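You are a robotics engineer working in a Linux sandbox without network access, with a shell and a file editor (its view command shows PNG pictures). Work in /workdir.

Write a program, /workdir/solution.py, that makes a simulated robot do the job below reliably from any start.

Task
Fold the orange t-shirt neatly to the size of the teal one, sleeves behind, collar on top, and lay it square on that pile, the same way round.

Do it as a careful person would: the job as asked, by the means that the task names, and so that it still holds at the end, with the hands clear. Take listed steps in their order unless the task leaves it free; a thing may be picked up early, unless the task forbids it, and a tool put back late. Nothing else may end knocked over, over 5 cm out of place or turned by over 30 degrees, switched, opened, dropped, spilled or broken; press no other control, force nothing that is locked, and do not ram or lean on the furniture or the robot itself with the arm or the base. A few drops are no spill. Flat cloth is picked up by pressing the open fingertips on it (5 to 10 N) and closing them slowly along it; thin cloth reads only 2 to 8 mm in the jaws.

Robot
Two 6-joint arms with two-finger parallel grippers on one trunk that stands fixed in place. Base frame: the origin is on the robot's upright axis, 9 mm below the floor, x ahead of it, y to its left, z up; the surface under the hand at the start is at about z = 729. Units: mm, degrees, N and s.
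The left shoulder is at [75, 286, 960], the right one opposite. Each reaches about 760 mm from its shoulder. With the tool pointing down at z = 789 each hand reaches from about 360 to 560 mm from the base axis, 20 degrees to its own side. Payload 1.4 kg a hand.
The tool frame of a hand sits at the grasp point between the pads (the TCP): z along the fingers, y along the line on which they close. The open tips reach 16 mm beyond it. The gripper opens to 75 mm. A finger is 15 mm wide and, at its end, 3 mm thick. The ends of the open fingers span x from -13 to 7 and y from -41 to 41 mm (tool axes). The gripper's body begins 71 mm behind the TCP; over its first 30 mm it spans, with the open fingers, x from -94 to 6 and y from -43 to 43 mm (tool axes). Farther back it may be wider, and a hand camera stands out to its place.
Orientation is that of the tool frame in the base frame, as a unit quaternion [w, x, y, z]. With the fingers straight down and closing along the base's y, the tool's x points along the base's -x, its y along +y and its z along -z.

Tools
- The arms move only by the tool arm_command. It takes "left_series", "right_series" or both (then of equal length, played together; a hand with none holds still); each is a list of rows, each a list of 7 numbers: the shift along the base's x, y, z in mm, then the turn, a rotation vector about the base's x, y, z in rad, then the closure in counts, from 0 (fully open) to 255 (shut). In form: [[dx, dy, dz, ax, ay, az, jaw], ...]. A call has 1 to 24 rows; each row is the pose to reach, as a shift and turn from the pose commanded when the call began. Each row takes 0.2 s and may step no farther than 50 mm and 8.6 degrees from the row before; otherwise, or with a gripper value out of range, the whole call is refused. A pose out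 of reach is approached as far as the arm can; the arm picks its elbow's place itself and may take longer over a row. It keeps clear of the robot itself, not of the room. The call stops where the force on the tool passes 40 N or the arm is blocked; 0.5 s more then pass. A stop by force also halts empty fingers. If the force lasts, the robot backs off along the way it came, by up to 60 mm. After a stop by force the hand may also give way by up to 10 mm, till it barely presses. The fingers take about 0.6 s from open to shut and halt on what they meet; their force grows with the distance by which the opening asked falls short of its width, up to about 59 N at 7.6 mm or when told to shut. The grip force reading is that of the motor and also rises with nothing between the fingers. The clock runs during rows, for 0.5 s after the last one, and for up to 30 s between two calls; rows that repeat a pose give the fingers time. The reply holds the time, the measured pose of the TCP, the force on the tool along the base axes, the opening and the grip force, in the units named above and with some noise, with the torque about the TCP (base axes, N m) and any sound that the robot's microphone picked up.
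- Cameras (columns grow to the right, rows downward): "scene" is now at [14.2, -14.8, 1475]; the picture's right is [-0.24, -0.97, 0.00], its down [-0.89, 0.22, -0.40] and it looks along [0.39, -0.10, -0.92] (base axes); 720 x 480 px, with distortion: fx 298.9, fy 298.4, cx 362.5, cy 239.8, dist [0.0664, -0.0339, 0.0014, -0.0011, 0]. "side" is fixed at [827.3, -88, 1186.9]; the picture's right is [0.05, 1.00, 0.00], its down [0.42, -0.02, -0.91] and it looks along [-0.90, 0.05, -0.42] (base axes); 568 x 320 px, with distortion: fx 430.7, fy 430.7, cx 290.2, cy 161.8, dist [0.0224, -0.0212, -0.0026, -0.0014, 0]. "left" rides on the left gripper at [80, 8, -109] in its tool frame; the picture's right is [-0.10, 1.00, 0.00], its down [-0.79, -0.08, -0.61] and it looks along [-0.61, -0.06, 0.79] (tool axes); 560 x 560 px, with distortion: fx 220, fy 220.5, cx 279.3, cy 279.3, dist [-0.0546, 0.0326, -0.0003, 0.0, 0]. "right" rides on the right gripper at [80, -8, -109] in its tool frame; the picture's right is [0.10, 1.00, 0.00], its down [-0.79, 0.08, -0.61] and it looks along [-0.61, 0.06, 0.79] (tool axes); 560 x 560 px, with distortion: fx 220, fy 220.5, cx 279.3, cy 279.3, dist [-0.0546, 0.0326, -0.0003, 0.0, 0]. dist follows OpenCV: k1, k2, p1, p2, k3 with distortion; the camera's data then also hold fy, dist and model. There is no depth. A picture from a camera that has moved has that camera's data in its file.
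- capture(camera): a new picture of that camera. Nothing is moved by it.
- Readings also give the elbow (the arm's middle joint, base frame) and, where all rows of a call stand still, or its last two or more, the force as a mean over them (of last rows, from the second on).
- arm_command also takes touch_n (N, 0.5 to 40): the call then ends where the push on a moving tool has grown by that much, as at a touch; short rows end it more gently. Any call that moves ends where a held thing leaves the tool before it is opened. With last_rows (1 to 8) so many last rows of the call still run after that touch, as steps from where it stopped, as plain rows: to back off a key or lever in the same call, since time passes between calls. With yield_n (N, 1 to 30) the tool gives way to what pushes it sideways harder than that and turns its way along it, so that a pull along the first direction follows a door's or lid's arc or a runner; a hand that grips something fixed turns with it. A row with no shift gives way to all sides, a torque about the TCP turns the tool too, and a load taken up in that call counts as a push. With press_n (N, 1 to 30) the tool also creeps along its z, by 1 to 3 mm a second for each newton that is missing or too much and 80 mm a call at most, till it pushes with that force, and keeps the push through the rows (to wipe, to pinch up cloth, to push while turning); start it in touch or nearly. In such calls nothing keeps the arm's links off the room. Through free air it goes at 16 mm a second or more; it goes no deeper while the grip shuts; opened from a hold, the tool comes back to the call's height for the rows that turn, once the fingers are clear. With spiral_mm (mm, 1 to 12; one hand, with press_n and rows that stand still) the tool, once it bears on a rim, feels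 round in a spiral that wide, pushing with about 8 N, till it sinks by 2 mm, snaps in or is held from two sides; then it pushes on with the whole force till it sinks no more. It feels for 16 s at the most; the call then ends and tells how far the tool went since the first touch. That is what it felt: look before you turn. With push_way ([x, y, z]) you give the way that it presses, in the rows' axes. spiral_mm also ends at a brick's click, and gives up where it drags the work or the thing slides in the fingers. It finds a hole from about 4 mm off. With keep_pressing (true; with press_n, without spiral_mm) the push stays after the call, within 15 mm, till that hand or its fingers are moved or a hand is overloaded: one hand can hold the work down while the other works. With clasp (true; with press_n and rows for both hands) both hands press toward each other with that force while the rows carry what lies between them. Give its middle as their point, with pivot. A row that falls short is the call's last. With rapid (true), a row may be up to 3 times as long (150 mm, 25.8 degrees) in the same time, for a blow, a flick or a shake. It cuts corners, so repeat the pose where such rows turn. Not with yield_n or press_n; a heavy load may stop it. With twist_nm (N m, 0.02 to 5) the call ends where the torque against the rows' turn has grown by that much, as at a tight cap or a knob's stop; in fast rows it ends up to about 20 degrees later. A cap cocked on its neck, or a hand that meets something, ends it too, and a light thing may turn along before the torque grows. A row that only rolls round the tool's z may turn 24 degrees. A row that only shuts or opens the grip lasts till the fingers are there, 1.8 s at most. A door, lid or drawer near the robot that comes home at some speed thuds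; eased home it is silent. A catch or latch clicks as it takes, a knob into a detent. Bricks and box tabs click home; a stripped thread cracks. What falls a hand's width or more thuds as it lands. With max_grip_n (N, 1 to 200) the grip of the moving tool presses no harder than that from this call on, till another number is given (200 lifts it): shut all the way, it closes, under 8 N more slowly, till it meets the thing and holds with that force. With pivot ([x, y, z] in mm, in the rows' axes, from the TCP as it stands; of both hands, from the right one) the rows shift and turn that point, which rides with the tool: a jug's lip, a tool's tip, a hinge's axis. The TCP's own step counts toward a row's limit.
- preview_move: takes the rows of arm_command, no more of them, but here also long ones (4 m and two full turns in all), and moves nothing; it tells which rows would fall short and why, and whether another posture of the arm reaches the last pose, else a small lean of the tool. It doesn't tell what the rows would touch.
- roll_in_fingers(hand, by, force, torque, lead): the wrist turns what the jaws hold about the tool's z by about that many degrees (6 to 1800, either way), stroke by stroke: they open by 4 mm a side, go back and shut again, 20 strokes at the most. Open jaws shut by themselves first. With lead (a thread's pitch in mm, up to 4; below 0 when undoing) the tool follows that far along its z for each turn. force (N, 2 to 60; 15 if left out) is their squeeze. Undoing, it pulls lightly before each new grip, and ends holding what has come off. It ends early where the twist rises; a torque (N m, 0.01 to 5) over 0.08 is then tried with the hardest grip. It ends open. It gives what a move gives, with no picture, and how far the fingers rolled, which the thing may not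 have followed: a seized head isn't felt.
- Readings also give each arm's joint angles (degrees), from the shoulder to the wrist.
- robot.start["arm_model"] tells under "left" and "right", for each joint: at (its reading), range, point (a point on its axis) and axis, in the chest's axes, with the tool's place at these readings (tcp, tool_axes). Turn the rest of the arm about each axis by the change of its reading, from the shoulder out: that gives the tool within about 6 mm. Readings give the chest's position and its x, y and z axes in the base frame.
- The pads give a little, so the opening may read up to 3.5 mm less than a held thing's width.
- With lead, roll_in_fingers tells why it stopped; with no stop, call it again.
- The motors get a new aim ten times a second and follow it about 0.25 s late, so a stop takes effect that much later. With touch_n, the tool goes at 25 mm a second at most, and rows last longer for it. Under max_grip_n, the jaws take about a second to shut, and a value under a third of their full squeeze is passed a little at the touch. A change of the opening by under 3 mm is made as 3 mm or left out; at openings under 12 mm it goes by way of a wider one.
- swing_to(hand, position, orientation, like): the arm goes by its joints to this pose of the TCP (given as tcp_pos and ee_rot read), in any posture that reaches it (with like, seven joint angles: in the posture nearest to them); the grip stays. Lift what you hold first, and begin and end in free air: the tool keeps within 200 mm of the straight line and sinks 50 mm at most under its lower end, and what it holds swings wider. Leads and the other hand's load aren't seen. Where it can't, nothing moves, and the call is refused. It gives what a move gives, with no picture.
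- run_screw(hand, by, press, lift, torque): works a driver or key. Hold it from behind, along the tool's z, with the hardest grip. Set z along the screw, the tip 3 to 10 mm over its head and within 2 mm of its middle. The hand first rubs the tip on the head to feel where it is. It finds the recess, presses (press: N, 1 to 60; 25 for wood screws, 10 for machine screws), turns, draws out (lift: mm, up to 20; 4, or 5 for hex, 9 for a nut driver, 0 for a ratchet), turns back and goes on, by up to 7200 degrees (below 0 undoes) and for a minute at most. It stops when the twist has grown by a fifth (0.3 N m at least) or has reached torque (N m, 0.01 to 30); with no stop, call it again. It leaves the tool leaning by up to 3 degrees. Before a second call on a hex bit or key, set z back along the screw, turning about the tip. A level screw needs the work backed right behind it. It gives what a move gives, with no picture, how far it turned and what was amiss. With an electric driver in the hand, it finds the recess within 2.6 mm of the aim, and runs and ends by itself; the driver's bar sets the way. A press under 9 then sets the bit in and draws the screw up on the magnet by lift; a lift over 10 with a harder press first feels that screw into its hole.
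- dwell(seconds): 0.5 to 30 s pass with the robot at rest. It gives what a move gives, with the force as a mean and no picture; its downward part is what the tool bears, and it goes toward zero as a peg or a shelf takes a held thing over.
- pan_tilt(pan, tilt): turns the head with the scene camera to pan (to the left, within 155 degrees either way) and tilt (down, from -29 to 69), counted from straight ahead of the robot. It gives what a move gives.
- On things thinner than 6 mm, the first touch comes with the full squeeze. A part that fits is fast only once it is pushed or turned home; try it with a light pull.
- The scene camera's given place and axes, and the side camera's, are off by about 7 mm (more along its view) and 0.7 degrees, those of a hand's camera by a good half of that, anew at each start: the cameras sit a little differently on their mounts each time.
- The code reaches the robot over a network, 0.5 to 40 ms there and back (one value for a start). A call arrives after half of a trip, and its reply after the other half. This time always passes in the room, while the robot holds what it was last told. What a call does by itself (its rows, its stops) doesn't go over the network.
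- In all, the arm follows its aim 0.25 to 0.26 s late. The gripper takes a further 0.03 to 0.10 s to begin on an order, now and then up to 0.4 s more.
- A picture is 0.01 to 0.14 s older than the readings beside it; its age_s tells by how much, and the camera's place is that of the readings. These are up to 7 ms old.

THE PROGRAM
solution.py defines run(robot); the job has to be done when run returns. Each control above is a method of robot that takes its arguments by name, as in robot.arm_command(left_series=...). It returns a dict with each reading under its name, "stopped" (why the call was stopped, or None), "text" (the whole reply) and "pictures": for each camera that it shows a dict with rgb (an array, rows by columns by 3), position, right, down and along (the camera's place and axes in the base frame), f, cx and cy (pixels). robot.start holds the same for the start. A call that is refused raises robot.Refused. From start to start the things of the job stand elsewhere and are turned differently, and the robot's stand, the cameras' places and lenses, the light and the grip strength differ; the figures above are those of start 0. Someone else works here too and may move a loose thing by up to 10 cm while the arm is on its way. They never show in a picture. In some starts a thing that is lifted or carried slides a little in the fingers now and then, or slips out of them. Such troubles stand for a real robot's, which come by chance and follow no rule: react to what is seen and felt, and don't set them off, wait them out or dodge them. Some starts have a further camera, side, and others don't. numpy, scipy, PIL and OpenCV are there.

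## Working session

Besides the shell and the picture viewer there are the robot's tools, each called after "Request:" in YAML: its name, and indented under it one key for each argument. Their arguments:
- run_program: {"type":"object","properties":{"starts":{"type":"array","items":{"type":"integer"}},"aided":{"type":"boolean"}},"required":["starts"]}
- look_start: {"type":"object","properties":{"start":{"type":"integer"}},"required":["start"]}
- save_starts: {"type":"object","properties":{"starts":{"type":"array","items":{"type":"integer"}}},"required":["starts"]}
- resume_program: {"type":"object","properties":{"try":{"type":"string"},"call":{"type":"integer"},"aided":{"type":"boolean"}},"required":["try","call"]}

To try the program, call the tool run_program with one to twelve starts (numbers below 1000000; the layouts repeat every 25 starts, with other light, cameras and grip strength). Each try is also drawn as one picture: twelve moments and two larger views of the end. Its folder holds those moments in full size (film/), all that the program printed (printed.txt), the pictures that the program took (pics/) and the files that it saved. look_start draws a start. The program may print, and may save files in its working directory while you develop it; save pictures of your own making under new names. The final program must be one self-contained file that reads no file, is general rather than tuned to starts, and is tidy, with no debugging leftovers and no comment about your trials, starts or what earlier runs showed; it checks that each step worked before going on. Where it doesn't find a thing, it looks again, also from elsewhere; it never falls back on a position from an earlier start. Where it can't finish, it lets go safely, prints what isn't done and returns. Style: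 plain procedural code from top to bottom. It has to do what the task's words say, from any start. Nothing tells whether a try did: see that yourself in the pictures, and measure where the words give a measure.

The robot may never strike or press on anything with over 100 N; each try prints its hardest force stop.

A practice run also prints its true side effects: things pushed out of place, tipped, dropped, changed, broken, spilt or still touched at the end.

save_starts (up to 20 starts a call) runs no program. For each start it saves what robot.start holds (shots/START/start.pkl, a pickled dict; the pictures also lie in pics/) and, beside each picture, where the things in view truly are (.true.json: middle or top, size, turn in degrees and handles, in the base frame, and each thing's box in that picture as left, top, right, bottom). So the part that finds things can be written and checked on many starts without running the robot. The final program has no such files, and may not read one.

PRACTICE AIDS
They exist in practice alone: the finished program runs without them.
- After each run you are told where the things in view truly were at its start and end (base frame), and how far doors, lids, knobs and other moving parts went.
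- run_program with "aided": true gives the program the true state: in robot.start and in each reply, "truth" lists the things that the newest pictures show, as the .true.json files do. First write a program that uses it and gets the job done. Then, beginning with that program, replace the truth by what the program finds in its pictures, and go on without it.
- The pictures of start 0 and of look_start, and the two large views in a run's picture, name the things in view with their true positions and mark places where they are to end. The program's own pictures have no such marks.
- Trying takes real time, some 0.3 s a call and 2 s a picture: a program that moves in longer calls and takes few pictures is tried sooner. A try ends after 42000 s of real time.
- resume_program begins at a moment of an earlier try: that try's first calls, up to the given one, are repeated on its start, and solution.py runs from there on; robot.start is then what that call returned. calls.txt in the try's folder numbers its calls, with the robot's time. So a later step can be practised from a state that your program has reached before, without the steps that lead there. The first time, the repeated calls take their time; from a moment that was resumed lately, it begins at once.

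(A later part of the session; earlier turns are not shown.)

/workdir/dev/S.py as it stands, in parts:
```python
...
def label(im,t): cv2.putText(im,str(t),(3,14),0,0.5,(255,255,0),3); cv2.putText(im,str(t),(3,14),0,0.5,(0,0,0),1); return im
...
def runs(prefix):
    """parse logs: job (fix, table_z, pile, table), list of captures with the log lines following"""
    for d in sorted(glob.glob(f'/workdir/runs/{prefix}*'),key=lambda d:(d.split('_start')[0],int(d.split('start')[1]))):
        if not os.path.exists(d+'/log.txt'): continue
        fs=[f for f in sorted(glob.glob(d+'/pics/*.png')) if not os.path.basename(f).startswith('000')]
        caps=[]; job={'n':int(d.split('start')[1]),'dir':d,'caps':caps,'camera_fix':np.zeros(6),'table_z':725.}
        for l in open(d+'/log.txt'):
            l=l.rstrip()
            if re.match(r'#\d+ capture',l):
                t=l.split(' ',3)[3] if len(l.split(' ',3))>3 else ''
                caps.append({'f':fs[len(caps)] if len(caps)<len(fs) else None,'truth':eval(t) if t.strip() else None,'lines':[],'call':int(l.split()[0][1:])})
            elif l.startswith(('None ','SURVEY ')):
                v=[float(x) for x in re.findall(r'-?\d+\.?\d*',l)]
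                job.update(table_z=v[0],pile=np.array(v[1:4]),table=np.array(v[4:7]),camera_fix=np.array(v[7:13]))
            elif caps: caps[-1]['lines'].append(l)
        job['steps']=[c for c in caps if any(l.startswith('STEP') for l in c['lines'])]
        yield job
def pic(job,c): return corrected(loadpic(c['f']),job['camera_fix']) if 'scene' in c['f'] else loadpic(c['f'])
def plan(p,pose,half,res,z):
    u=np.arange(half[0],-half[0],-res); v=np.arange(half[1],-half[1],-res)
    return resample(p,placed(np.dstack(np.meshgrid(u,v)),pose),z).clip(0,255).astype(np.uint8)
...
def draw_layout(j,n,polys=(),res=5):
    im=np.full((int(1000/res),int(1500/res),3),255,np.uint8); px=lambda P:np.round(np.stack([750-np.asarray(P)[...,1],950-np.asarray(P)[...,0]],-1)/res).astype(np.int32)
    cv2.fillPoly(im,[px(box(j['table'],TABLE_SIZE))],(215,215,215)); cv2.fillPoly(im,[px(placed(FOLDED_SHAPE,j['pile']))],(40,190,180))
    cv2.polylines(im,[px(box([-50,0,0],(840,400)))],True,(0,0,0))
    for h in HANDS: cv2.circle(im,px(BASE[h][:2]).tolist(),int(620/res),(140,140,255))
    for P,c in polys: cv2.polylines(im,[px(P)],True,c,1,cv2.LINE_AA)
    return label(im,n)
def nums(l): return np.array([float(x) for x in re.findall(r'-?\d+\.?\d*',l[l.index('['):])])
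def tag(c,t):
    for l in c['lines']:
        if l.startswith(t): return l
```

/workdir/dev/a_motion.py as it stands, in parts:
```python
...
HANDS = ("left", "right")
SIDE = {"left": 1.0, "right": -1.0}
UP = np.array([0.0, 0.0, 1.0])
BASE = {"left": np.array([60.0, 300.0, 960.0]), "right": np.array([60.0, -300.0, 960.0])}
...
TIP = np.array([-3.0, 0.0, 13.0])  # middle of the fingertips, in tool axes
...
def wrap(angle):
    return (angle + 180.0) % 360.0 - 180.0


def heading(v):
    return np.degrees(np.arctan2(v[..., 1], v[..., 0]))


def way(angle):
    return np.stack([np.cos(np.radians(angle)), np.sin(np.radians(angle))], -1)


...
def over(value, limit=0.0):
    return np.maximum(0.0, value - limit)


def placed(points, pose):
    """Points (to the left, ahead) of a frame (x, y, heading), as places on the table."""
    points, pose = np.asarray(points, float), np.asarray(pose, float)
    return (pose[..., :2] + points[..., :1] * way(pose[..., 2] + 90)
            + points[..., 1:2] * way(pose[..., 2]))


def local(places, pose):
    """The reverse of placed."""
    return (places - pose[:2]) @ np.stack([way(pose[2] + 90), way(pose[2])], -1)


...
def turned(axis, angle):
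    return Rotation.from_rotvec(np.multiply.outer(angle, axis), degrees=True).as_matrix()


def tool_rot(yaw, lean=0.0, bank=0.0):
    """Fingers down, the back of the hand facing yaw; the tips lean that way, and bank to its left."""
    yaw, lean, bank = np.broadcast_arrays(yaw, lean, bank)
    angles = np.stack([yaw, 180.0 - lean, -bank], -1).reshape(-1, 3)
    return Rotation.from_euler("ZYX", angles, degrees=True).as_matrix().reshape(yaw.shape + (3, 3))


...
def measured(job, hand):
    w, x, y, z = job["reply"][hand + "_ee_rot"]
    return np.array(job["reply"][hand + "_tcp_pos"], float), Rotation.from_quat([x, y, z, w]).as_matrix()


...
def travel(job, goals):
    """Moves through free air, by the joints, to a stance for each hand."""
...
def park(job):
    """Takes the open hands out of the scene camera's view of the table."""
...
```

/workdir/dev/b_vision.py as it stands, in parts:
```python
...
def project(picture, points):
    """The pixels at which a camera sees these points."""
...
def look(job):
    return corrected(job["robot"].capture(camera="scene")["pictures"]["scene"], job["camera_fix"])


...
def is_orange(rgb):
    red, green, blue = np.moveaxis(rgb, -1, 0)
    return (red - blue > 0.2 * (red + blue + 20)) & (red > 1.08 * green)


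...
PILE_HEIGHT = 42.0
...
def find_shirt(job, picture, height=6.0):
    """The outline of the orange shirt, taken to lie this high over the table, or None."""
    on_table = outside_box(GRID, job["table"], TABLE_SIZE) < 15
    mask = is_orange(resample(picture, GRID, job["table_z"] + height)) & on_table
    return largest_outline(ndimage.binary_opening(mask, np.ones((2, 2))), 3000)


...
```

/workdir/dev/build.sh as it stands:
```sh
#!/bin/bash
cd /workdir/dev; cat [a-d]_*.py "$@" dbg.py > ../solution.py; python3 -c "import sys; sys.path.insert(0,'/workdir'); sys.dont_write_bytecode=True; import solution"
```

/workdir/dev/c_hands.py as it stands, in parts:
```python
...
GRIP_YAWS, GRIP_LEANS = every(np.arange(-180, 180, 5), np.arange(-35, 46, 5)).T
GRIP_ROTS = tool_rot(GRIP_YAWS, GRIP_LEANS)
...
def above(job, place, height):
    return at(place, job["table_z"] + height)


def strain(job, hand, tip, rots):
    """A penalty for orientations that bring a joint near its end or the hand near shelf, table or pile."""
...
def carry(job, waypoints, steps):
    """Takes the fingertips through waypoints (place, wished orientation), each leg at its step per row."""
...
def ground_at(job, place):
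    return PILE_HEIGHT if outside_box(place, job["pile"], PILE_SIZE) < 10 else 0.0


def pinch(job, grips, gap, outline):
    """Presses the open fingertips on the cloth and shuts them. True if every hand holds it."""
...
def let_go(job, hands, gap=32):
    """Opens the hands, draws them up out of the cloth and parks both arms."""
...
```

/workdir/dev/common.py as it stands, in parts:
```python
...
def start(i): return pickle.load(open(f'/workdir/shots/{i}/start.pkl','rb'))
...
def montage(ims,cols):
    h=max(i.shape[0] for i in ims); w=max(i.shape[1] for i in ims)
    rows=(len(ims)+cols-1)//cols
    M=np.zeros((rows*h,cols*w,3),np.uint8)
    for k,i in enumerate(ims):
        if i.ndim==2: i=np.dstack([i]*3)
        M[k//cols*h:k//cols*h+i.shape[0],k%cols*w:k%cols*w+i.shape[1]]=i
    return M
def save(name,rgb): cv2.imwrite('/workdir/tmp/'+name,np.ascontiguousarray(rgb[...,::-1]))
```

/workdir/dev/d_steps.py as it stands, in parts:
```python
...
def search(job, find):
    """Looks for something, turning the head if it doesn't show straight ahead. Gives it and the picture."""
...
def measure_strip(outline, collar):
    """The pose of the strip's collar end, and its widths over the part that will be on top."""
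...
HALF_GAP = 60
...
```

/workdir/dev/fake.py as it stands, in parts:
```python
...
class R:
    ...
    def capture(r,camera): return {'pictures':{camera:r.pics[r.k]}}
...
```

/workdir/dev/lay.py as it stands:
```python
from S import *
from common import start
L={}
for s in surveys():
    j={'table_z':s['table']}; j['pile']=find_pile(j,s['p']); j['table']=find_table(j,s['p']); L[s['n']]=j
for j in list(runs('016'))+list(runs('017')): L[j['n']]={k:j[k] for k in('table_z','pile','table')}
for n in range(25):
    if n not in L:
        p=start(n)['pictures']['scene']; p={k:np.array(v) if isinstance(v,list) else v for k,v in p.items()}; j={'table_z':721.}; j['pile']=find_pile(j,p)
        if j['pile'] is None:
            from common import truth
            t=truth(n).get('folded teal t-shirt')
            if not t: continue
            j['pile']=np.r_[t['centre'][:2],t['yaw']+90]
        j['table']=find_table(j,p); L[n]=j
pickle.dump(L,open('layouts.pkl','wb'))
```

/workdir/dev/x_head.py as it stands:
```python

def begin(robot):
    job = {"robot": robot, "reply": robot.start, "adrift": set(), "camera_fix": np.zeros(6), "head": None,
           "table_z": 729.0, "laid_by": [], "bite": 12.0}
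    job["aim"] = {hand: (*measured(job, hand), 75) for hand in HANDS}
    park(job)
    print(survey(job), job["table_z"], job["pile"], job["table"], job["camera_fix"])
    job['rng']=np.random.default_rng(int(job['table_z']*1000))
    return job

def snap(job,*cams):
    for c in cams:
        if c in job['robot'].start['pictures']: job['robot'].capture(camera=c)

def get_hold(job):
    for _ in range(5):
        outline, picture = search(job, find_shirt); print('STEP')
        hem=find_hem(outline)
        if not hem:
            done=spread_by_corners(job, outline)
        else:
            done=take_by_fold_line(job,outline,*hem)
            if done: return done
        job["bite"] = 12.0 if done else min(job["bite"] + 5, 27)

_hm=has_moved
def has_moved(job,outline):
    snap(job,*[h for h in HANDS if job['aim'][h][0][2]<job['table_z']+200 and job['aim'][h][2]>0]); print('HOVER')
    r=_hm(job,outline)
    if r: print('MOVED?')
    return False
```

View /workdir/tmp/m.png

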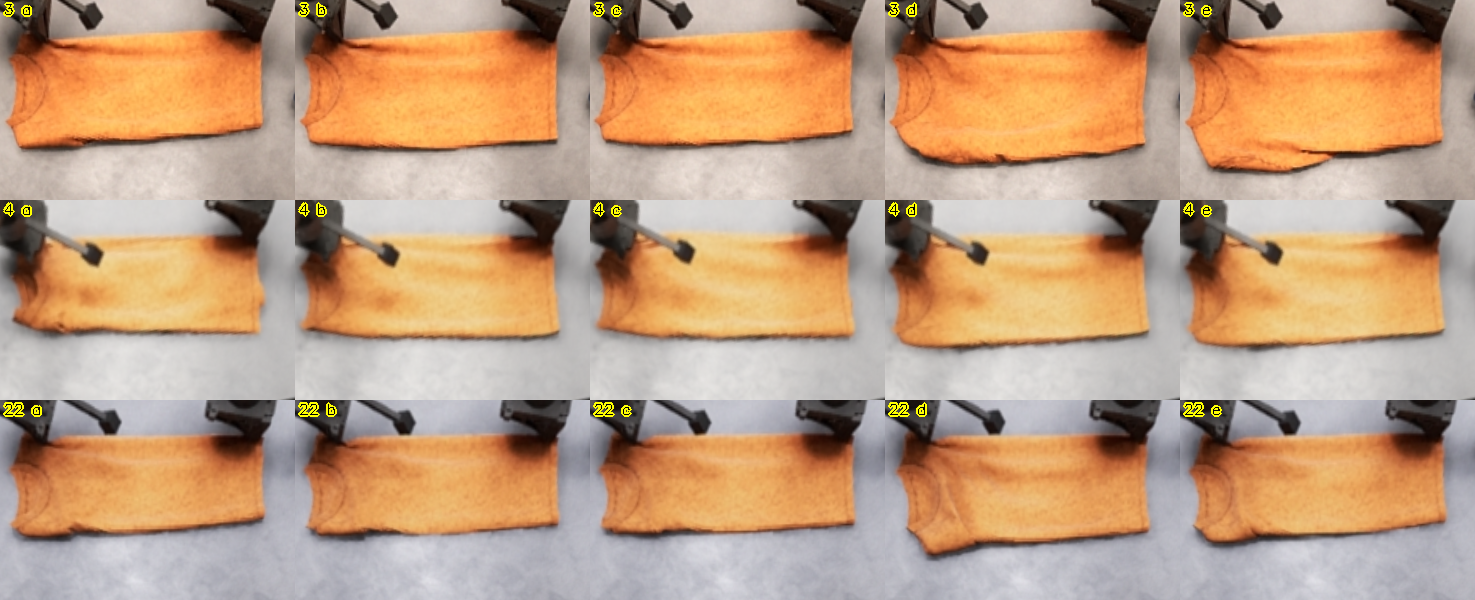

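```bash
cd /workdir/dev; cat > mkres.py <<'E'
"""mkres.py 018_start3 : writes x_job.py with that run's survey"""
from S import *
j=[j for j in runs(sys.argv[1]) if j['dir'].endswith(sys.argv[1])][0]
open('x_job.py','w').write('\nSAVED=%r\n'%{k:np.array(j[k]).tolist() for k in('table_z','pile','table','camera_fix')})
E
python3 mkres.py 018_start3; cat x_job.py
cat > x_res.py <<'E'

def resume(robot):
    job = {"robot": robot, "reply": robot.start, "adrift": set(HANDS), "head": (0,60), "laid_by": [], "bite": 12.0}
    job.update({k:np.array(v) if isinstance(v,list) else v for k,v in SAVED.items()})
    job["aim"] = {hand: (*measured(job, hand), 0 if robot.start[hand+'_grip_width']<15 else 32) for hand in HANDS}
    print('None', job["table_z"], job["pile"], job["table"], job["camera_fix"])
    return job

def closeup(job,pose,name,hand='right',height=PILE_HEIGHT+15):
    best=None
    for lean in range(0,60,10):
      for up in (260,230,200):
        for back in (0,40,80,120):
            yaw=heading(pose[:2]-BASE[hand][:2]); rot=tool_rot(yaw,lean-30)
            pos=above(job,pose[:2]-back*way(yaw),height+up)-rot@np.array([80,SIDE[hand]*8,-109.])
            c=strain(job,hand,pos+rot@TIP,rot[None])[0]+lean+back/2+(260-up)/3
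            if best is None or c<best[0]: best=(c,pos,rot)
    travel(job,{hand:(best[1],best[2],75)}); snap(job,hand); print('CLOSE',name,pose,height); park(job)

def result(job,name):
    outline = local(find_shirt(job, look(job), PILE_HEIGHT + 18), job["pile"])
    print("STEP end", job['pile'], outline.min(0), outline.max(0)); snap(job,'side'); closeup(job,job['pile'],name)
E
cat > x_t.py <<'E'

def run(robot):
    job=resume(robot); let_go(job,HANDS)
    outline, picture = search(job, find_shirt)
    strip, widths = measure_strip(find_shirt(job, picture, 12), 90)
    print("STEP strip", strip, widths)
    middle = placed([0, -235], strip); hand,turn='right',-90
    rot = tool_rot(strip[2]+turn)
    pinch(job, {hand: (middle, rot)}, HALF_GAP, outline)
    square = turned(UP, job["pile"][2] - strip[2]) @ rot
    for h in (60,120,180,240,320):
        carry(job,{hand:[(above(job,middle,h),rot)]},[30]); snap(job,'side','scene'); print('SEQ',h)
    for (v, height),step in zip([(125, 275), (125, 245), (95, 200), (10,120), (-70, 45), (-100, 22)],[35, 6, 25, 30,30, 20]):
        carry(job,{hand:[(above(job, placed([0, v], job["pile"]), PILE_HEIGHT + height), square)]},[step]); snap(job,'side','scene'); print('SEQ',v,height)
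    let_go(job, [hand], 45); result(job,'A235')
E
./build.sh x_head.py x_job.py x_res.py x_t.py
```

```text
SAVED={'table_z': 722.3015592621531, 'pile': [420.67, -387.86, 27.82], 'table': [477.86, -125.69, -2.0], 'camera_fix': [2.74, -0.81, -11.35, -0.03, -0.44, -0.39]}
```

Request:
resume_program:
  try: "018_start3"
  call: 114
  aided: true

```text
start 3: the program ran to its end; ended at 184 s after 39 calls; force stops 0; side effects: none; picture: runs/019_start3/film.png
truly, at the start (base frame, mm): orange t-shirt middle [358.0, -102.0, 753.0], its own corners (two of the hem, then the upper outer ends) [[323.0, -113.0, 724.0], [369.0, -123.0, 724.0], [417.0, -171.0, 724.0], [329.0, -11.0, 724.0]], the middle of its top edge [415.0, -70.0, 724.0], 21% lying open; folded teal t-shirt middle [417.0, -384.0, 754.0], turned -63.0 degrees; folded blue t-shirt middle [413.0, -386.0, 733.0], turned -66.0 degrees
truly, at the end (base frame, mm): orange t-shirt middle [428.0, -381.0, 781.0], its own corners (two of the hem, then the upper outer ends) [[452.0, -342.0, 769.0], [470.0, -396.0, 766.0], [538.0, -323.0, 734.0], [478.0, -362.0, 766.0]], the middle of its top edge [524.0, -327.0, 767.0], 28% lying open; folded teal t-shirt middle [417.0, -384.0, 754.0], turned -63.0 degrees; folded blue t-shirt middle [413.0, -386.0, 733.0], turned -66.0 degrees
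```

```bash
ls -d /workdir/runs/019*; cut -c1-200 /workdir/runs/019*/log.txt; head -5 /workdir/runs/019*/calls.txt; ls /workdir/runs/019*/pics | head; cat /workdir/dev/common.py
```

```text
/workdir/runs/019_start3
None 722.3015592621531 [ 420.67 -387.86   27.82] [ 477.86 -125.69   -2.  ] [  2.74  -0.81 -11.35  -0.03  -0.44  -0.39]
#1 t147.9 arm_c n1 | l [544 155 752] F[-6  2  2] w31.9 | r [ 546 -199  753] F[2 2 0] w31.6
#2 t149.5 arm_c n5 | l [541 153 895] F[4 0 0] w31.9 | r [ 541 -206  899] F[-11  -3  -2] w31.6
#3 t152.2 arm_c n11 | l [185 543 990] F[3 3 2] w31.9 | r [ 185 -544  990] F[0 0 1] w31.6
#4 t152.9 swing n0 | l [186 538 991] F[ 1 -1 -2] w31.9
#5 t153.6 swing n0 | r [ 186 -541  995] F[ 0 -4 -1] w31.6
#6 capture scene ([[440.0, -203.0, 724.0], [514.0, -209.0, 724.0], [418.0, 138.0, 733.0], [495.0, 105.0, 724.0]], [464.0, 209.0, 725.0], 0.54, 750.0)
STEP strip [465.03 217.92  87.62] [194.41 194.5  192.42 192.42 194.33 194.5  192.42 192.25]
#7 t156.5 arm_c n11 | r [450 -14 875] F[5 4 1] w59.8
HOVER
#8 capture scene ([[440.0, -203.0, 724.0], [514.0, -209.0, 724.0], [418.0, 138.0, 733.0], [495.0, 105.0, 724.0]], [464.0, 209.0, 725.0], 0.54, 750.0)
MOVED?
<< has_moved False
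#9 t157.8 arm_c n3 | r [454 -13 767] F[2 2 2] w59.8
#10 t159.3 arm_c n5 | r [454 -12 743] F[3 3 6] w59.5
#11 t161.6 arm_c n1 | r [455 -12 743] F[1 0 9] w4.7
<< pinch r [455. -17.] yaw-2 lean0 True
#12 t162.7 arm_c n3 | r [448 -18 785] F[-4 -4 -1] w4.7
#13 capture scene ([[424.0, -177.0, 724.0], [510.0, -197.0, 725.0], [413.0, 112.0, 730.0], [495.0, 84.0, 724.0]], [458.0, 185.0, 725.0], 0.47, 791.0)
SEQ 60
#14 t163.7 arm_c n2 | r [452 -16 855] F[8 5 1] w4.7
#15 capture scene ([[406.0, -108.0, 724.0], [506.0, -186.0, 724.0], [412.0, 68.0, 730.0], [496.0, 45.0, 724.0]], [453.0, 144.0, 725.0], 0.34, 856.0)
SEQ 120
#16 t164.7 arm_c n2 | r [450 -18 919] F[-10  -7  -4] w4.7
#17 capture scene ([[425.0, -44.0, 732.0], [514.0, -117.0, 724.0], [423.0, 26.0, 734.0], [465.0, -48.0, 737.0]], [462.0, 78.0, 724.0], 0.2, 921.0)
SEQ 180
#18 t165.6 arm_c n2 | r [449 -20 974] F[-7 -5 -4] w4.3
#19 capture scene ([[428.0, -59.0, 787.0], [507.0, -97.0, 758.0], [449.0, -9.0, 724.0], [462.0, -56.0, 792.0]], [466.0, -6.0, 742.0], 0.13, 977.0)
SEQ 240
#20 t166.7 arm_c n3 | r [ 447  -21 1045] F[7 6 5] w4.3
#21 capture scene ([[444.0, -52.0, 853.0], [514.0, -93.0, 829.0], [477.0, 0.0, 784.0], [475.0, -43.0, 858.0]], [485.0, 12.0, 815.0], 0.14, 1048.0)
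SEQ 320
#22 t169.3 arm_c n10 | r [ 523 -327 1039] F[ 0  1 -1] w4.3
#23 capture scene ([[492.0, -339.0, 850.0], [498.0, -426.0, 828.0], [552.0, -349.0, 774.0], [520.0, -354.0, 853.0]], [564.0, -333.0, 808.0], 0.14, 1043.0)
SEQ 125 275
#24 t171.1 arm_c n6 | r [ 524 -328 1013] F[8 0 2] w4.3
#25 capture scene ([[487.0, -331.0, 825.0], [484.0, -393.0, 794.0], [545.0, -320.0, 748.0], [515.0, -342.0, 825.0]], [553.0, -321.0, 781.0], 0.12, 1016.0)
SEQ 125 245
#26 t172.2 arm_c n3 | r [ 500 -339  970] F[ 8 -2  3] w4.3
#27 capture scene ([[470.0, -332.0, 781.0], [468.0, -393.0, 766.0], [526.0, -307.0, 724.0], [495.0, -347.0, 782.0]], [534.0, -322.0, 739.0], 0.13, 972.0)
SEQ 95 200
#28 t173.6 arm_c n4 | r [ 431 -380  898] F[ 5 -1  0] w4.3
#29 capture scene ([[467.0, -328.0, 767.0], [468.0, -393.0, 766.0], [528.0, -305.0, 724.0], [494.0, -350.0, 766.0]], [535.0, -323.0, 732.0], 0.2, 903.0)
SEQ 10 120
#30 t174.9 arm_c n4 | r [ 361 -417  820] F[ 4 -1 -1] w4.3
#31 capture scene ([[461.0, -335.0, 767.0], [467.0, -394.0, 766.0], [531.0, -309.0, 724.0], [492.0, -352.0, 765.0]], [531.0, -323.0, 743.0], 0.26, 824.0)
SEQ -70 45
#32 t175.8 arm_c n2 | r [ 336 -431  798] F[ 4 -1  0] w4.3
#33 capture scene ([[452.0, -342.0, 770.0], [470.0, -396.0, 766.0], [538.0, -324.0, 739.0], [477.0, -363.0, 767.0]], [521.0, -329.0, 771.0], 0.27, 811.0)
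SEQ -100 22
#34 t176.7 arm_c n1 | r [ 334 -431  798] F[ 3 -1 -1] w44.3
#35 t178.1 arm_c n4 | r [ 331 -429  902] F[ 0  0 -4] w44.3
#36 t179.4 arm_c n4 | l [186 538 993] F[ 0  0 -2] w31.9 | r [ 188 -537  992] F[-1  2 -3] w44.3
#37 capture scene ([[452.0, -342.0, 769.0], [470.0, -396.0, 766.0], [538.0, -323.0, 734.0], [478.0, -362.0, 766.0]], [524.0, -327.0, 767.0], 0.28, 810.0)
STEP end [ 420.67 -387.86   27.82] [-100.38 -112.39] [104.4 126.3]
#38 t181.8 arm_c n8 | r [ 517 -401  950] F[-12   3  -5] w75.0
CLOSE A235 [ 420.67 -387.86   27.82] 57.0
#39 t183.9 arm_c n8 | l [186 538 993] F[ 0  0 -2] w31.9 | r [ 188 -538  996] F[ 3 -4  4] w75.0
1 2.3 s arm_command
2 3.5 s pan_tilt
3 3.5 s capture
4 4.4 s capture
5 6.5 s arm_command
137_scene.json
137_scene.png
143_scene.json
143_scene.png
145_scene.json
145_scene.png
150_scene.json
150_scene.png
152_scene.json
152_scene.png
import cv2, numpy as np, json, pickle
def project(p, P):
    P=np.asarray(P,float)
    d=P-np.asarray(p['position'])
    z=d@np.asarray(p['along']); x=d@np.asarray(p['right'])/z; y=d@np.asarray(p['down'])/z
    k1,k2,p1,p2,k3=p['dist']
    r2=x*x+y*y; s=1+k1*r2+k2*r2*r2+k3*r2**3
    u=x*s+2*p1*x*y+p2*(r2+2*x*x); v=y*s+p1*(r2+2*y*y)+2*p2*x*y
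    uv=np.stack([p['f']*u+p['cx'],p['fy']*v+p['cy']],-1)
    uv[(z<=1)|(r2>3.2)]=-1000
    return uv
def topview(p,z,x0=-100,x1=1100,y0=-900,y1=900,res=4):
    xs=np.arange(x1,x0,-res); ys=np.arange(y1,y0,-res)
    X,Y=np.meshgrid(xs,ys,indexing='ij')
    uv=project(p,np.stack([X,Y,np.full_like(X,z,dtype=float)],-1)).astype(np.float32)
    return cv2.remap(p['rgb'],uv[...,0],uv[...,1],cv2.INTER_LINEAR)
def start(i): return pickle.load(open(f'/workdir/shots/{i}/start.pkl','rb'))
def truth(i):
    T={}
    for c in ['scene','left','right','side']:
        for t in json.load(open(f'/workdir/shots/{i}/pics/000_{c}.true.json'))['things']: T[t['name']]=t
    return T
def loadpic(path):
    p=json.load(open(path.replace('.png','.json')))
    for k in ('position','right','down','along','dist'): p[k]=np.array(p[k],float)
    p['rgb']=cv2.imread(path)[...,::-1].copy()
    return p
def montage(ims,cols):
    h=max(i.shape[0] for i in ims); w=max(i.shape[1] for i in ims)
    rows=(len(ims)+cols-1)//cols
    M=np.zeros((rows*h,cols*w,3),np.uint8)
    for k,i in enumerate(ims):
        if i.ndim==2: i=np.dstack([i]*3)
        M[k//cols*h:k//cols*h+i.shape[0],k%cols*w:k%cols*w+i.shape[1]]=i
    return M
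def save(name,rgb): cv2.imwrite('/workdir/tmp/'+name,np.ascontiguousarray(rgb[...,::-1]))
```

```bash
cd /workdir/dev; cat > seq.py <<'E'
"""seq.py RUNS [tags] [cols] [starts]: crops of the pictures tagged SEQ / CLOSE / STEP end"""
from S import *
tags=sys.argv[2].split(',') if len(sys.argv)>2 else ['SEQ','CLOSE','STEP end']; ims=[]; N=300
def crop(p):
    m=is_orange(p['rgb'].astype(float))&(p['rgb'][...,0]>170); lab,n=ndimage.label(ndimage.binary_opening(m,np.ones((3,3))))
    if not n: return cv2.resize(p['rgb'],(N,N))
    y,x=np.nonzero(lab==1+np.argmax(np.bincount(lab.ravel())[1:])); s=max(np.ptp(x),np.ptp(y),90)*1.25
    return cv2.warpAffine(p['rgb'],np.array([[N/s,0,N/2-N/s*(x.min()+x.max())/2],[0,N/s,N/2-N/s*(y.min()+y.max())/2]]),(N,N),flags=cv2.INTER_CUBIC)
for r in sys.argv[1].split(','):
  for j in runs(r):
    if len(sys.argv)>4 and j['n'] not in eval(sys.argv[4]): continue
    for c in j['caps']:
        for t in tags:
            l=tag(c,t)
            if not l: continue
            if t=='CLOSE' or t=='STEP end':
                v=nums(l); im=plan(pic(j,c),v[:3],(160,160),320/N,j['table_z']+(v[3] if t=='CLOSE' else 60)); q=lambda v:tuple((np.array(v)*N/320).astype(int).tolist())
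                cv2.rectangle(im,q((160-92,160-111)),q((160+92,160+111)),(0,0,255)); ims.append(label(im,r+'/%d '%j['n']+l[:l.index('[')][5:]))
            else: ims.append(label(crop(pic(j,c)),'%d '%j['n']+l[:30]))
save('m.png',montage(ims,int(sys.argv[3]) if len(sys.argv)>3 else 5))
E
python3 seq.py 019
```

```text
(no output)
```

View /workdir/tmp/m.png

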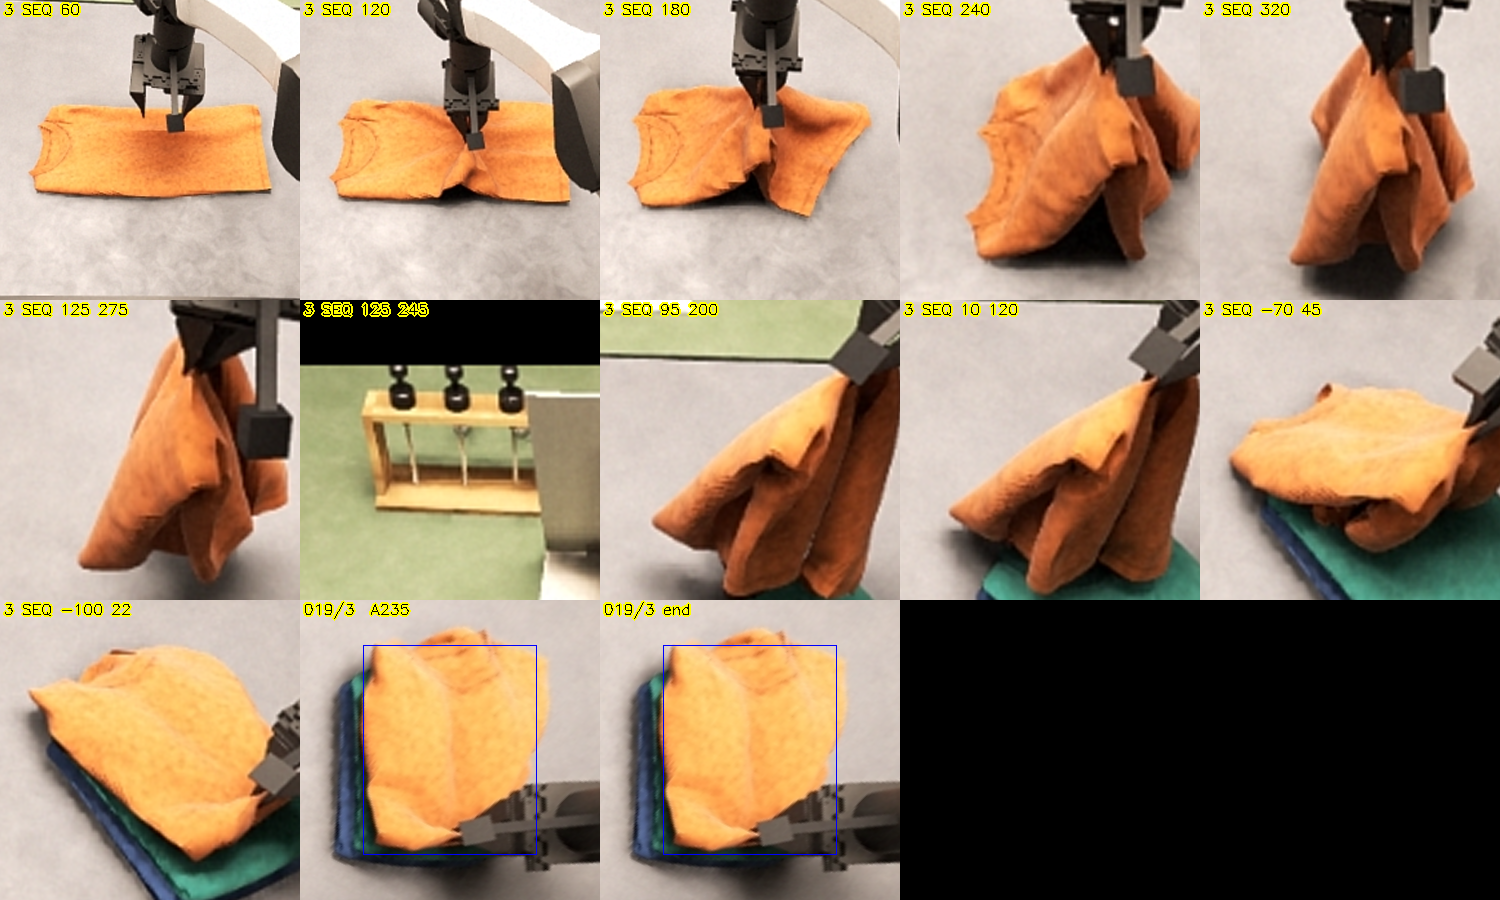

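```bash
cd /workdir/dev; python3 - <<'E'
s=open('x_head.py').read()
s=s.replace("        if c in job['robot'].start['pictures']: job['robot'].capture(camera=c)","        try: job['robot'].capture(camera=c)\n        except job['robot'].Refused: pass")
open('x_head.py','w').write(s)
s=open('S.py').read()
s=s.replace("        caps=[]; job=","        if not glob.glob(d+'/pics/000_*'): fs=fs[len(fs)-len(re.findall(r'^#\\d+ capture',open(d+'/log.txt').read(),re.M)):]\n        caps=[]; job=")
open('S.py','w').write(s)
s=open('seq.py').read()
s=s.replace("&(p['rgb'][...,0]>170)","&(p['rgb'][...,0]>1.22*p['rgb'][...,1])&(p['rgb'][...,0]>1.9*p['rgb'][...,2])")
s=s.replace("def crop(p):","def crop(p,t=None):\n    if t:\n        P=np.array(t[0]+[t[1]]); c=(P.min(0)+P.max(0))/2; c[2]=(P[:,2].min()+t[3])/2; x,y=project(p,[c])[0]; s=p['f']*380/((c-p['position'])@p['along'])\n        return cv2.warpAffine(p['rgb'],np.array([[N/s,0,N/2-N/s*x],[0,N/s,N/2-N/s*y]]),(N,N),flags=cv2.INTER_CUBIC)").replace("crop(pic(j,c))","crop(pic(j,c),c['truth'])")
open('seq.py','w').write(s)
E
cat > x_t.py <<'E'

def seq(job,*n,cams=('scene',)):
    for c in cams: snap(job,c); print('SEQ',*n)
def run(robot):
    job=resume(robot); let_go(job,HANDS)
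    outline, picture = search(job, find_shirt)
    strip, widths = measure_strip(find_shirt(job, picture, 12), 90)
    print("STEP strip", strip, widths)
    middle = placed([0, -198], strip); hand,turn='right',-90
    rot = tool_rot(strip[2]+turn)
    pinch(job, {hand: (middle, rot)}, 75, outline)
    square = turned(UP, job["pile"][2] - strip[2]) @ rot
    for h in (120,320):
        carry(job,{hand:[(above(job,middle,h),rot)]},[30]); seq(job,h,cams=('scene','side'))
    for (v, height),step in zip([(125, 265), (125, 235), (95, 190), (10,115), (-65, 45), (-85, 22)],[35, 6, 25, 30,30, 20]):
        carry(job,{hand:[(above(job, placed([0, v], job["pile"]), PILE_HEIGHT + height), square)]},[step])
        if v in (95,-65): seq(job,v,height,cams=('scene','side'))
    let_go(job, [hand], 60); result(job,'A198')
E
./build.sh x_head.py x_job.py x_res.py x_t.py
```

```text
(no output)
```

Request:
resume_program:
  try: "018_start3"
  call: 114
  aided: true

```text
start 3: the program ran to its end; ended at 190 s after 39 calls; force stops 0; side effects: none; picture: runs/020_start3/film.png
truly, at the start (base frame, mm): orange t-shirt middle [358.0, -102.0, 753.0], its own corners (two of the hem, then the upper outer ends) [[323.0, -113.0, 724.0], [369.0, -123.0, 724.0], [417.0, -171.0, 724.0], [329.0, -11.0, 724.0]], the middle of its top edge [415.0, -70.0, 724.0], 21% lying open; folded teal t-shirt middle [417.0, -384.0, 754.0], turned -63.0 degrees; folded blue t-shirt middle [413.0, -386.0, 733.0], turned -66.0 degrees
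truly, at the end (base frame, mm): orange t-shirt middle [463.0, 15.0, 730.0], its own corners (two of the hem, then the upper outer ends) [[441.0, -203.0, 724.0], [514.0, -209.0, 724.0], [416.0, 135.0, 732.0], [496.0, 103.0, 724.0]], the middle of its top edge [463.0, 206.0, 725.0], 54% lying open; folded teal t-shirt middle [417.0, -384.0, 754.0], turned -63.0 degrees; folded blue t-shirt middle [413.0, -386.0, 733.0], turned -66.0 degrees
```

```bash
cd /workdir/dev; grep -E -B1 "<< pinch|STEP end|SEQ 320|!!" /workdir/runs/020*/log.txt | cut -c1-200; python3 seq.py 020 SEQ,CLOSE,"STEP end" 5
```

```text
#10 t158.2 arm_c n3 | r [456  20 768] F[-2 -1  2] w75.0
#11 t159.1 arm_c n5 | r [457  22 757] F[-4 -2  2] w75.0 !! right hand out of reach, approached as far as the arm can: row 2 (row 2: the arm can't take that pose from this posture; short by 5.0 mm and 
--
#15 t165.2 swing n0 | r [ 187 -540  993] F[ 0  0 -2] w31.9
<< pinch r [457.  20.] yaw-2 lean0 False
--
#20 capture scene ([[441.0, -203.0, 724.0], [514.0, -209.0, 724.0], [416.0, 135.0, 732.0], [496.0, 103.0, 724.0]], [463.0, 206.0, 725.0], 0.54, 750.0)
SEQ 320
#21 capture side ([[441.0, -203.0, 724.0], [514.0, -209.0, 724.0], [416.0, 135.0, 732.0], [496.0, 103.0, 724.0]], [463.0, 206.0, 725.0], 0.54, 750.0)
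SEQ 320
--
#35 capture scene ([[441.0, -203.0, 724.0], [514.0, -209.0, 724.0], [416.0, 135.0, 732.0], [496.0, 103.0, 724.0]], [463.0, 206.0, 725.0], 0.54, 750.0)
STEP end [ 420.67 -387.86   27.82] [121.46  29.64] [543.12 351.93]
```

View /workdir/tmp/m.png

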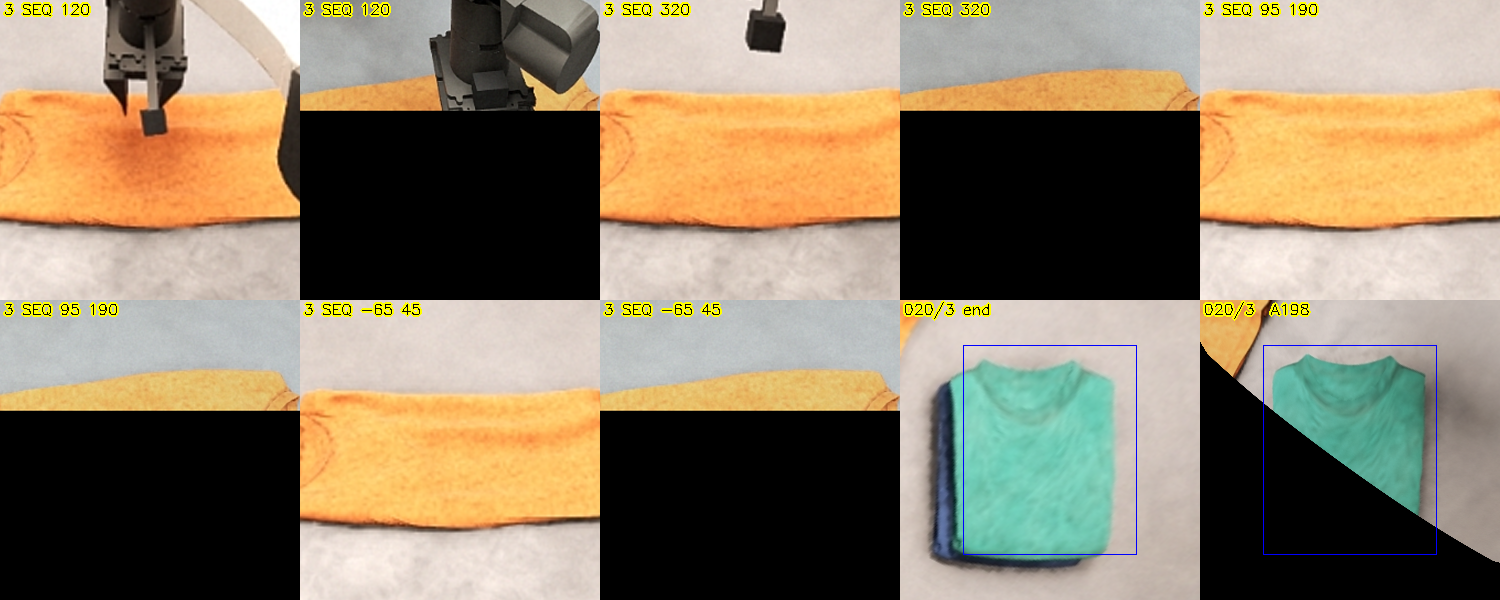

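```bash
cd /workdir/dev; python3 - <<'E'
s=open('x_res.py').read()
a=s.index('def closeup'); b=s.index('def result')
s=s[:a]+'''def closeup(job,pose,name,hand='right',height=PILE_HEIGHT+15):
    best=None
    for lean in range(-40,30,5):
      for up in (260,230,200):
        yaw=heading(pose[:2]-BASE[hand][:2]); rot=tool_rot(yaw,lean)
        pos=above(job,pose[:2],height)-rot@(np.array([80,SIDE[hand]*8,-109.])+up*np.array([-.61,0,.79])+[30,0,23])
        c=strain(job,hand,pos+rot@TIP,rot[None])[0]+lean+(260-up)/6+5*over(job['table_z']+height+70,pos[2])
        if best is None or c<best[0]: best=(c,pos,rot)
    travel(job,{hand:(best[1],best[2],75)}); snap(job,hand); print('CLOSE',name,pose,height); park(job)

def seq(job,*n,cams=('scene',)):
    for c in cams: snap(job,c); print('SEQ',*n)

def grip_rot(job,hand,place,yaw,lean=0):
    h=ground_at(job,place)
    cost = (strain(job, hand, above(job, place, h-15), GRIP_ROTS) + strain(job, hand, above(job, place, h+50), GRIP_ROTS)
            + 2 * abs(wrap(GRIP_YAWS - yaw)) + abs(GRIP_LEANS-lean))
    return GRIP_ROTS[cost.argmin()]

'''+s[b:].replace("snap(job,'side'); ","")
open('x_res.py','w').write(s)
s=open('x_t.py').read()
s=s[s.index('def run'):].replace("tool_rot(strip[2]+turn)","grip_rot(job,hand,middle,strip[2]+turn)").replace(",cams=('scene','side')","")
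open('x_t.py','w').write('\n'+s)
E
./build.sh x_head.py x_job.py x_res.py x_t.py
cat > last.sh <<'E'
#!/bin/bash
cd /workdir/dev; r=$(ls ../runs | tail -1 | cut -c1-3); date; echo $r; grep -h -E -B1 "<< pinch|STEP end|Error" ../runs/$r*/log.txt | grep -v '^--'| cut -c1-200;  grep -h '!!' ../runs/$r*/log.txt | cut -c1-260; python3 seq.py $r "${1:-SEQ,CLOSE,STEP end}" 5
E
chmod +x last.sh
```

```text
(no output)
```

Request:
resume_program:
  try: "018_start3"
  call: 114
  aided: true

```text
start 3: the program ran to its end; ended at 185 s after 31 calls; force stops 0; side effects: none; picture: runs/021_start3/film.png
truly, at the start (base frame, mm): orange t-shirt middle [358.0, -102.0, 753.0], its own corners (two of the hem, then the upper outer ends) [[323.0, -113.0, 724.0], [369.0, -123.0, 724.0], [417.0, -171.0, 724.0], [329.0, -11.0, 724.0]], the middle of its top edge [415.0, -70.0, 724.0], 21% lying open; folded teal t-shirt middle [417.0, -384.0, 754.0], turned -63.0 degrees; folded blue t-shirt middle [413.0, -386.0, 733.0], turned -66.0 degrees
truly, at the end (base frame, mm): orange t-shirt middle [425.0, -367.0, 786.0], its own corners (two of the hem, then the upper outer ends) [[495.0, -282.0, 762.0], [485.0, -392.0, 766.0], [456.0, -314.0, 806.0], [442.0, -405.0, 778.0]], the middle of its top edge [503.0, -344.0, 794.0], 22% lying open; folded teal t-shirt middle [417.0, -384.0, 754.0], turned -63.0 degrees; folded blue t-shirt middle [413.0, -386.0, 733.0], turned -66.0 degrees
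```

```bash
/workdir/dev/last.sh
```

```text
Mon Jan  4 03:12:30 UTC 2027
021
#12 t165.2 arm_c n1 | r [462  37 746] F[-5 -3  7] w4.0
<< pinch r [457.  20.] yaw0 lean5 True
#28 capture scene ([[495.0, -282.0, 762.0], [485.0, -392.0, 766.0], [456.0, -314.0, 806.0], [442.0, -405.0, 778.0]], [503.0, -344.0, 794.0], 0.22, 826.0)
STEP end [ 420.67 -387.86   27.82] [-92.48 -96.76] [105.43 124.87]
```

View /workdir/tmp/m.png

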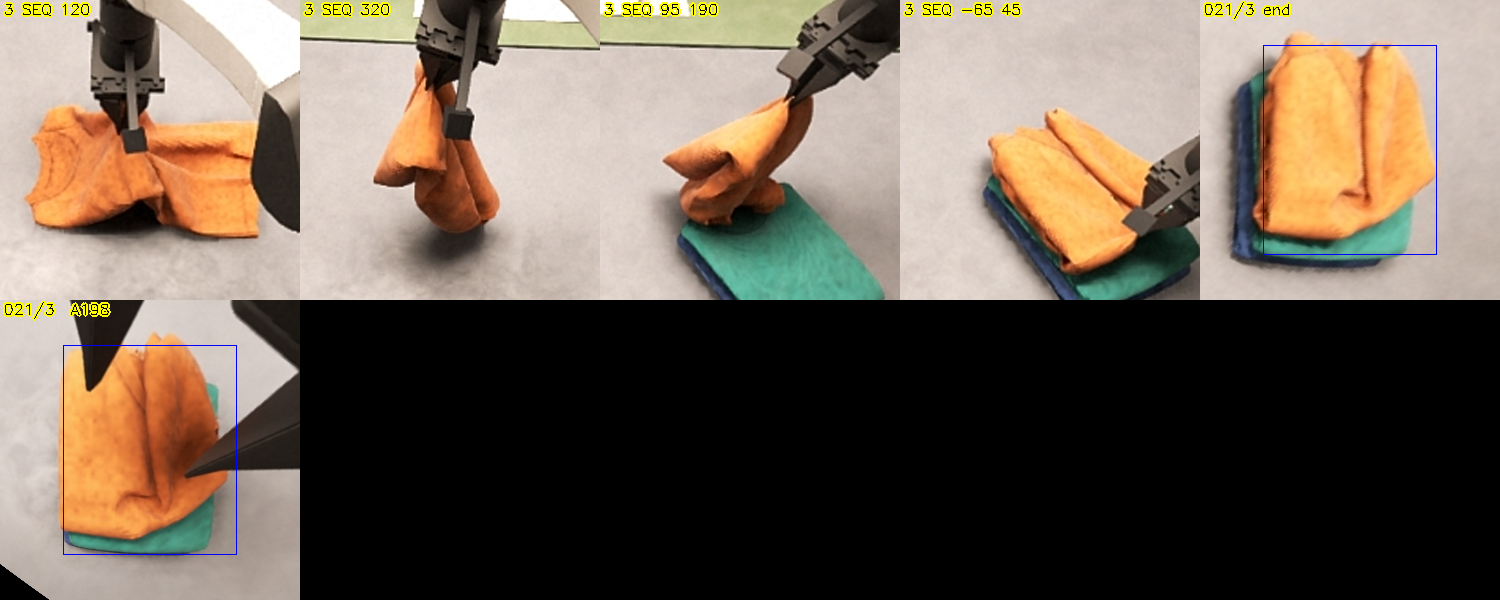

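```bash
cd /workdir/dev; sed -i "s/list(runs('017'))/list(runs('017'))+list(runs('018'))/" lay.py; python3 lay.py; python3 - <<'E'
from S import *
L=pickle.load(open('layouts.pkl','rb')); ims=[]
for n in sorted(L):
    j=L[n]; p=j['pile']; o=[]
    for h in HANDS:
        P=placed([[SIDE[h]*70,-95],[SIDE[h]*70,0],[SIDE[h]*70,75]],p); o.append(np.linalg.norm(P-BASE[h][:2],axis=1).round())
    print(n,p.round(),*o,j['table'].round()); ims.append(draw_layout(j,n))
save('m.png',montage(ims,5))
E
```

```text
0 [ 389. -474.    1.] [743. 777. 810.] [341. 411. 473.] [468. -83.  -1.]
1 [ 264. -281.  -30.] [499. 572. 635.] [ 87. 175. 248.] [492. -85. -40.]
2 [ 357. -205.  -41.] [475. 568. 642.] [209. 255. 307.] [580.   6. -39.]
3 [ 421. -388.   28.] [713. 707. 710.] [365. 421. 474.] [ 478. -126.   -2.]
4 [ 493. -518.  -17.] [810. 877. 934.] [413. 502. 574.] [ 642. -142.    3.]
5 [ 436. -363.    9.] [667. 697. 729.] [329. 409. 477.] [590. -83.   3.]
6 [ 368. -253.  -29.] [515. 599. 667.] [194. 275. 344.] [632. -25. -40.]
7 [ 421. -334.   24.] [656. 660. 673.] [332. 401. 463.] [538. -92.  -3.]
8 [ 154. -408.  -29.] [602. 660. 711.] [125. 179. 241.] [ 429. -209.  -46.]
9 [ 260. -184.  -45.] [410. 501. 574.] [158. 164. 203.] [567. -76. -46.]
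10 [ 331. -461.  -55.] [699. 792. 866.] [202. 294. 368.] [ 485. -320.  -43.]
11 [ 314. -311.  -14.] [550. 607. 657.] [155. 250. 325.] [677. -52. -40.]
12 [470. -75. -23.] [444. 536. 609.] [355. 415. 471.] [522. 155.  -3.]
13 [ 216. -333.  -12.] [550. 590. 630.] [ 94. 173. 244.] [ 488. -129.  -45.]
14 [ 446. -598.   26.] [918. 908. 907.] [522. 552. 585.] [ 469. -222.   -1.]
15 [ 510. -618.   31.] [966. 953. 949.] [589. 616. 647.] [ 555. -268.   -6.]
16 [678. -26.  20.] [584. 649. 705.] [581. 675. 750.] [531. 174.  40.]
17 [ 313. -202.  -70.] [483. 574. 648.] [225. 201. 213.] [ 567. -113.  -48.]
18 [ 451. -297.  -30.] [597. 685. 755.] [274. 361. 432.] [518. -46.  -6.]
19 [715. 159.  34.] [554. 622. 680.] [707. 801. 876.] [544. 362.  47.]
20 [657.  78.  35.] [527. 581. 630.] [620. 714. 788.] [487. 236.  51.]
21 [ 457. -171.   -4.] [500. 567. 626.] [305. 397. 470.] [594. 188.  -4.]
22 [ 493. -417.   28.] [769. 768. 775.] [444. 500. 552.] [ 513. -193.   -1.]
23 [ 463. -459.  -20.] [742. 813. 873.] [348. 441. 515.] [ 639. -187.    0.]
24 [ 262. -381.  -35.] [592. 669. 733.] [118. 212. 287.] [ 442. -199.  -43.]
```

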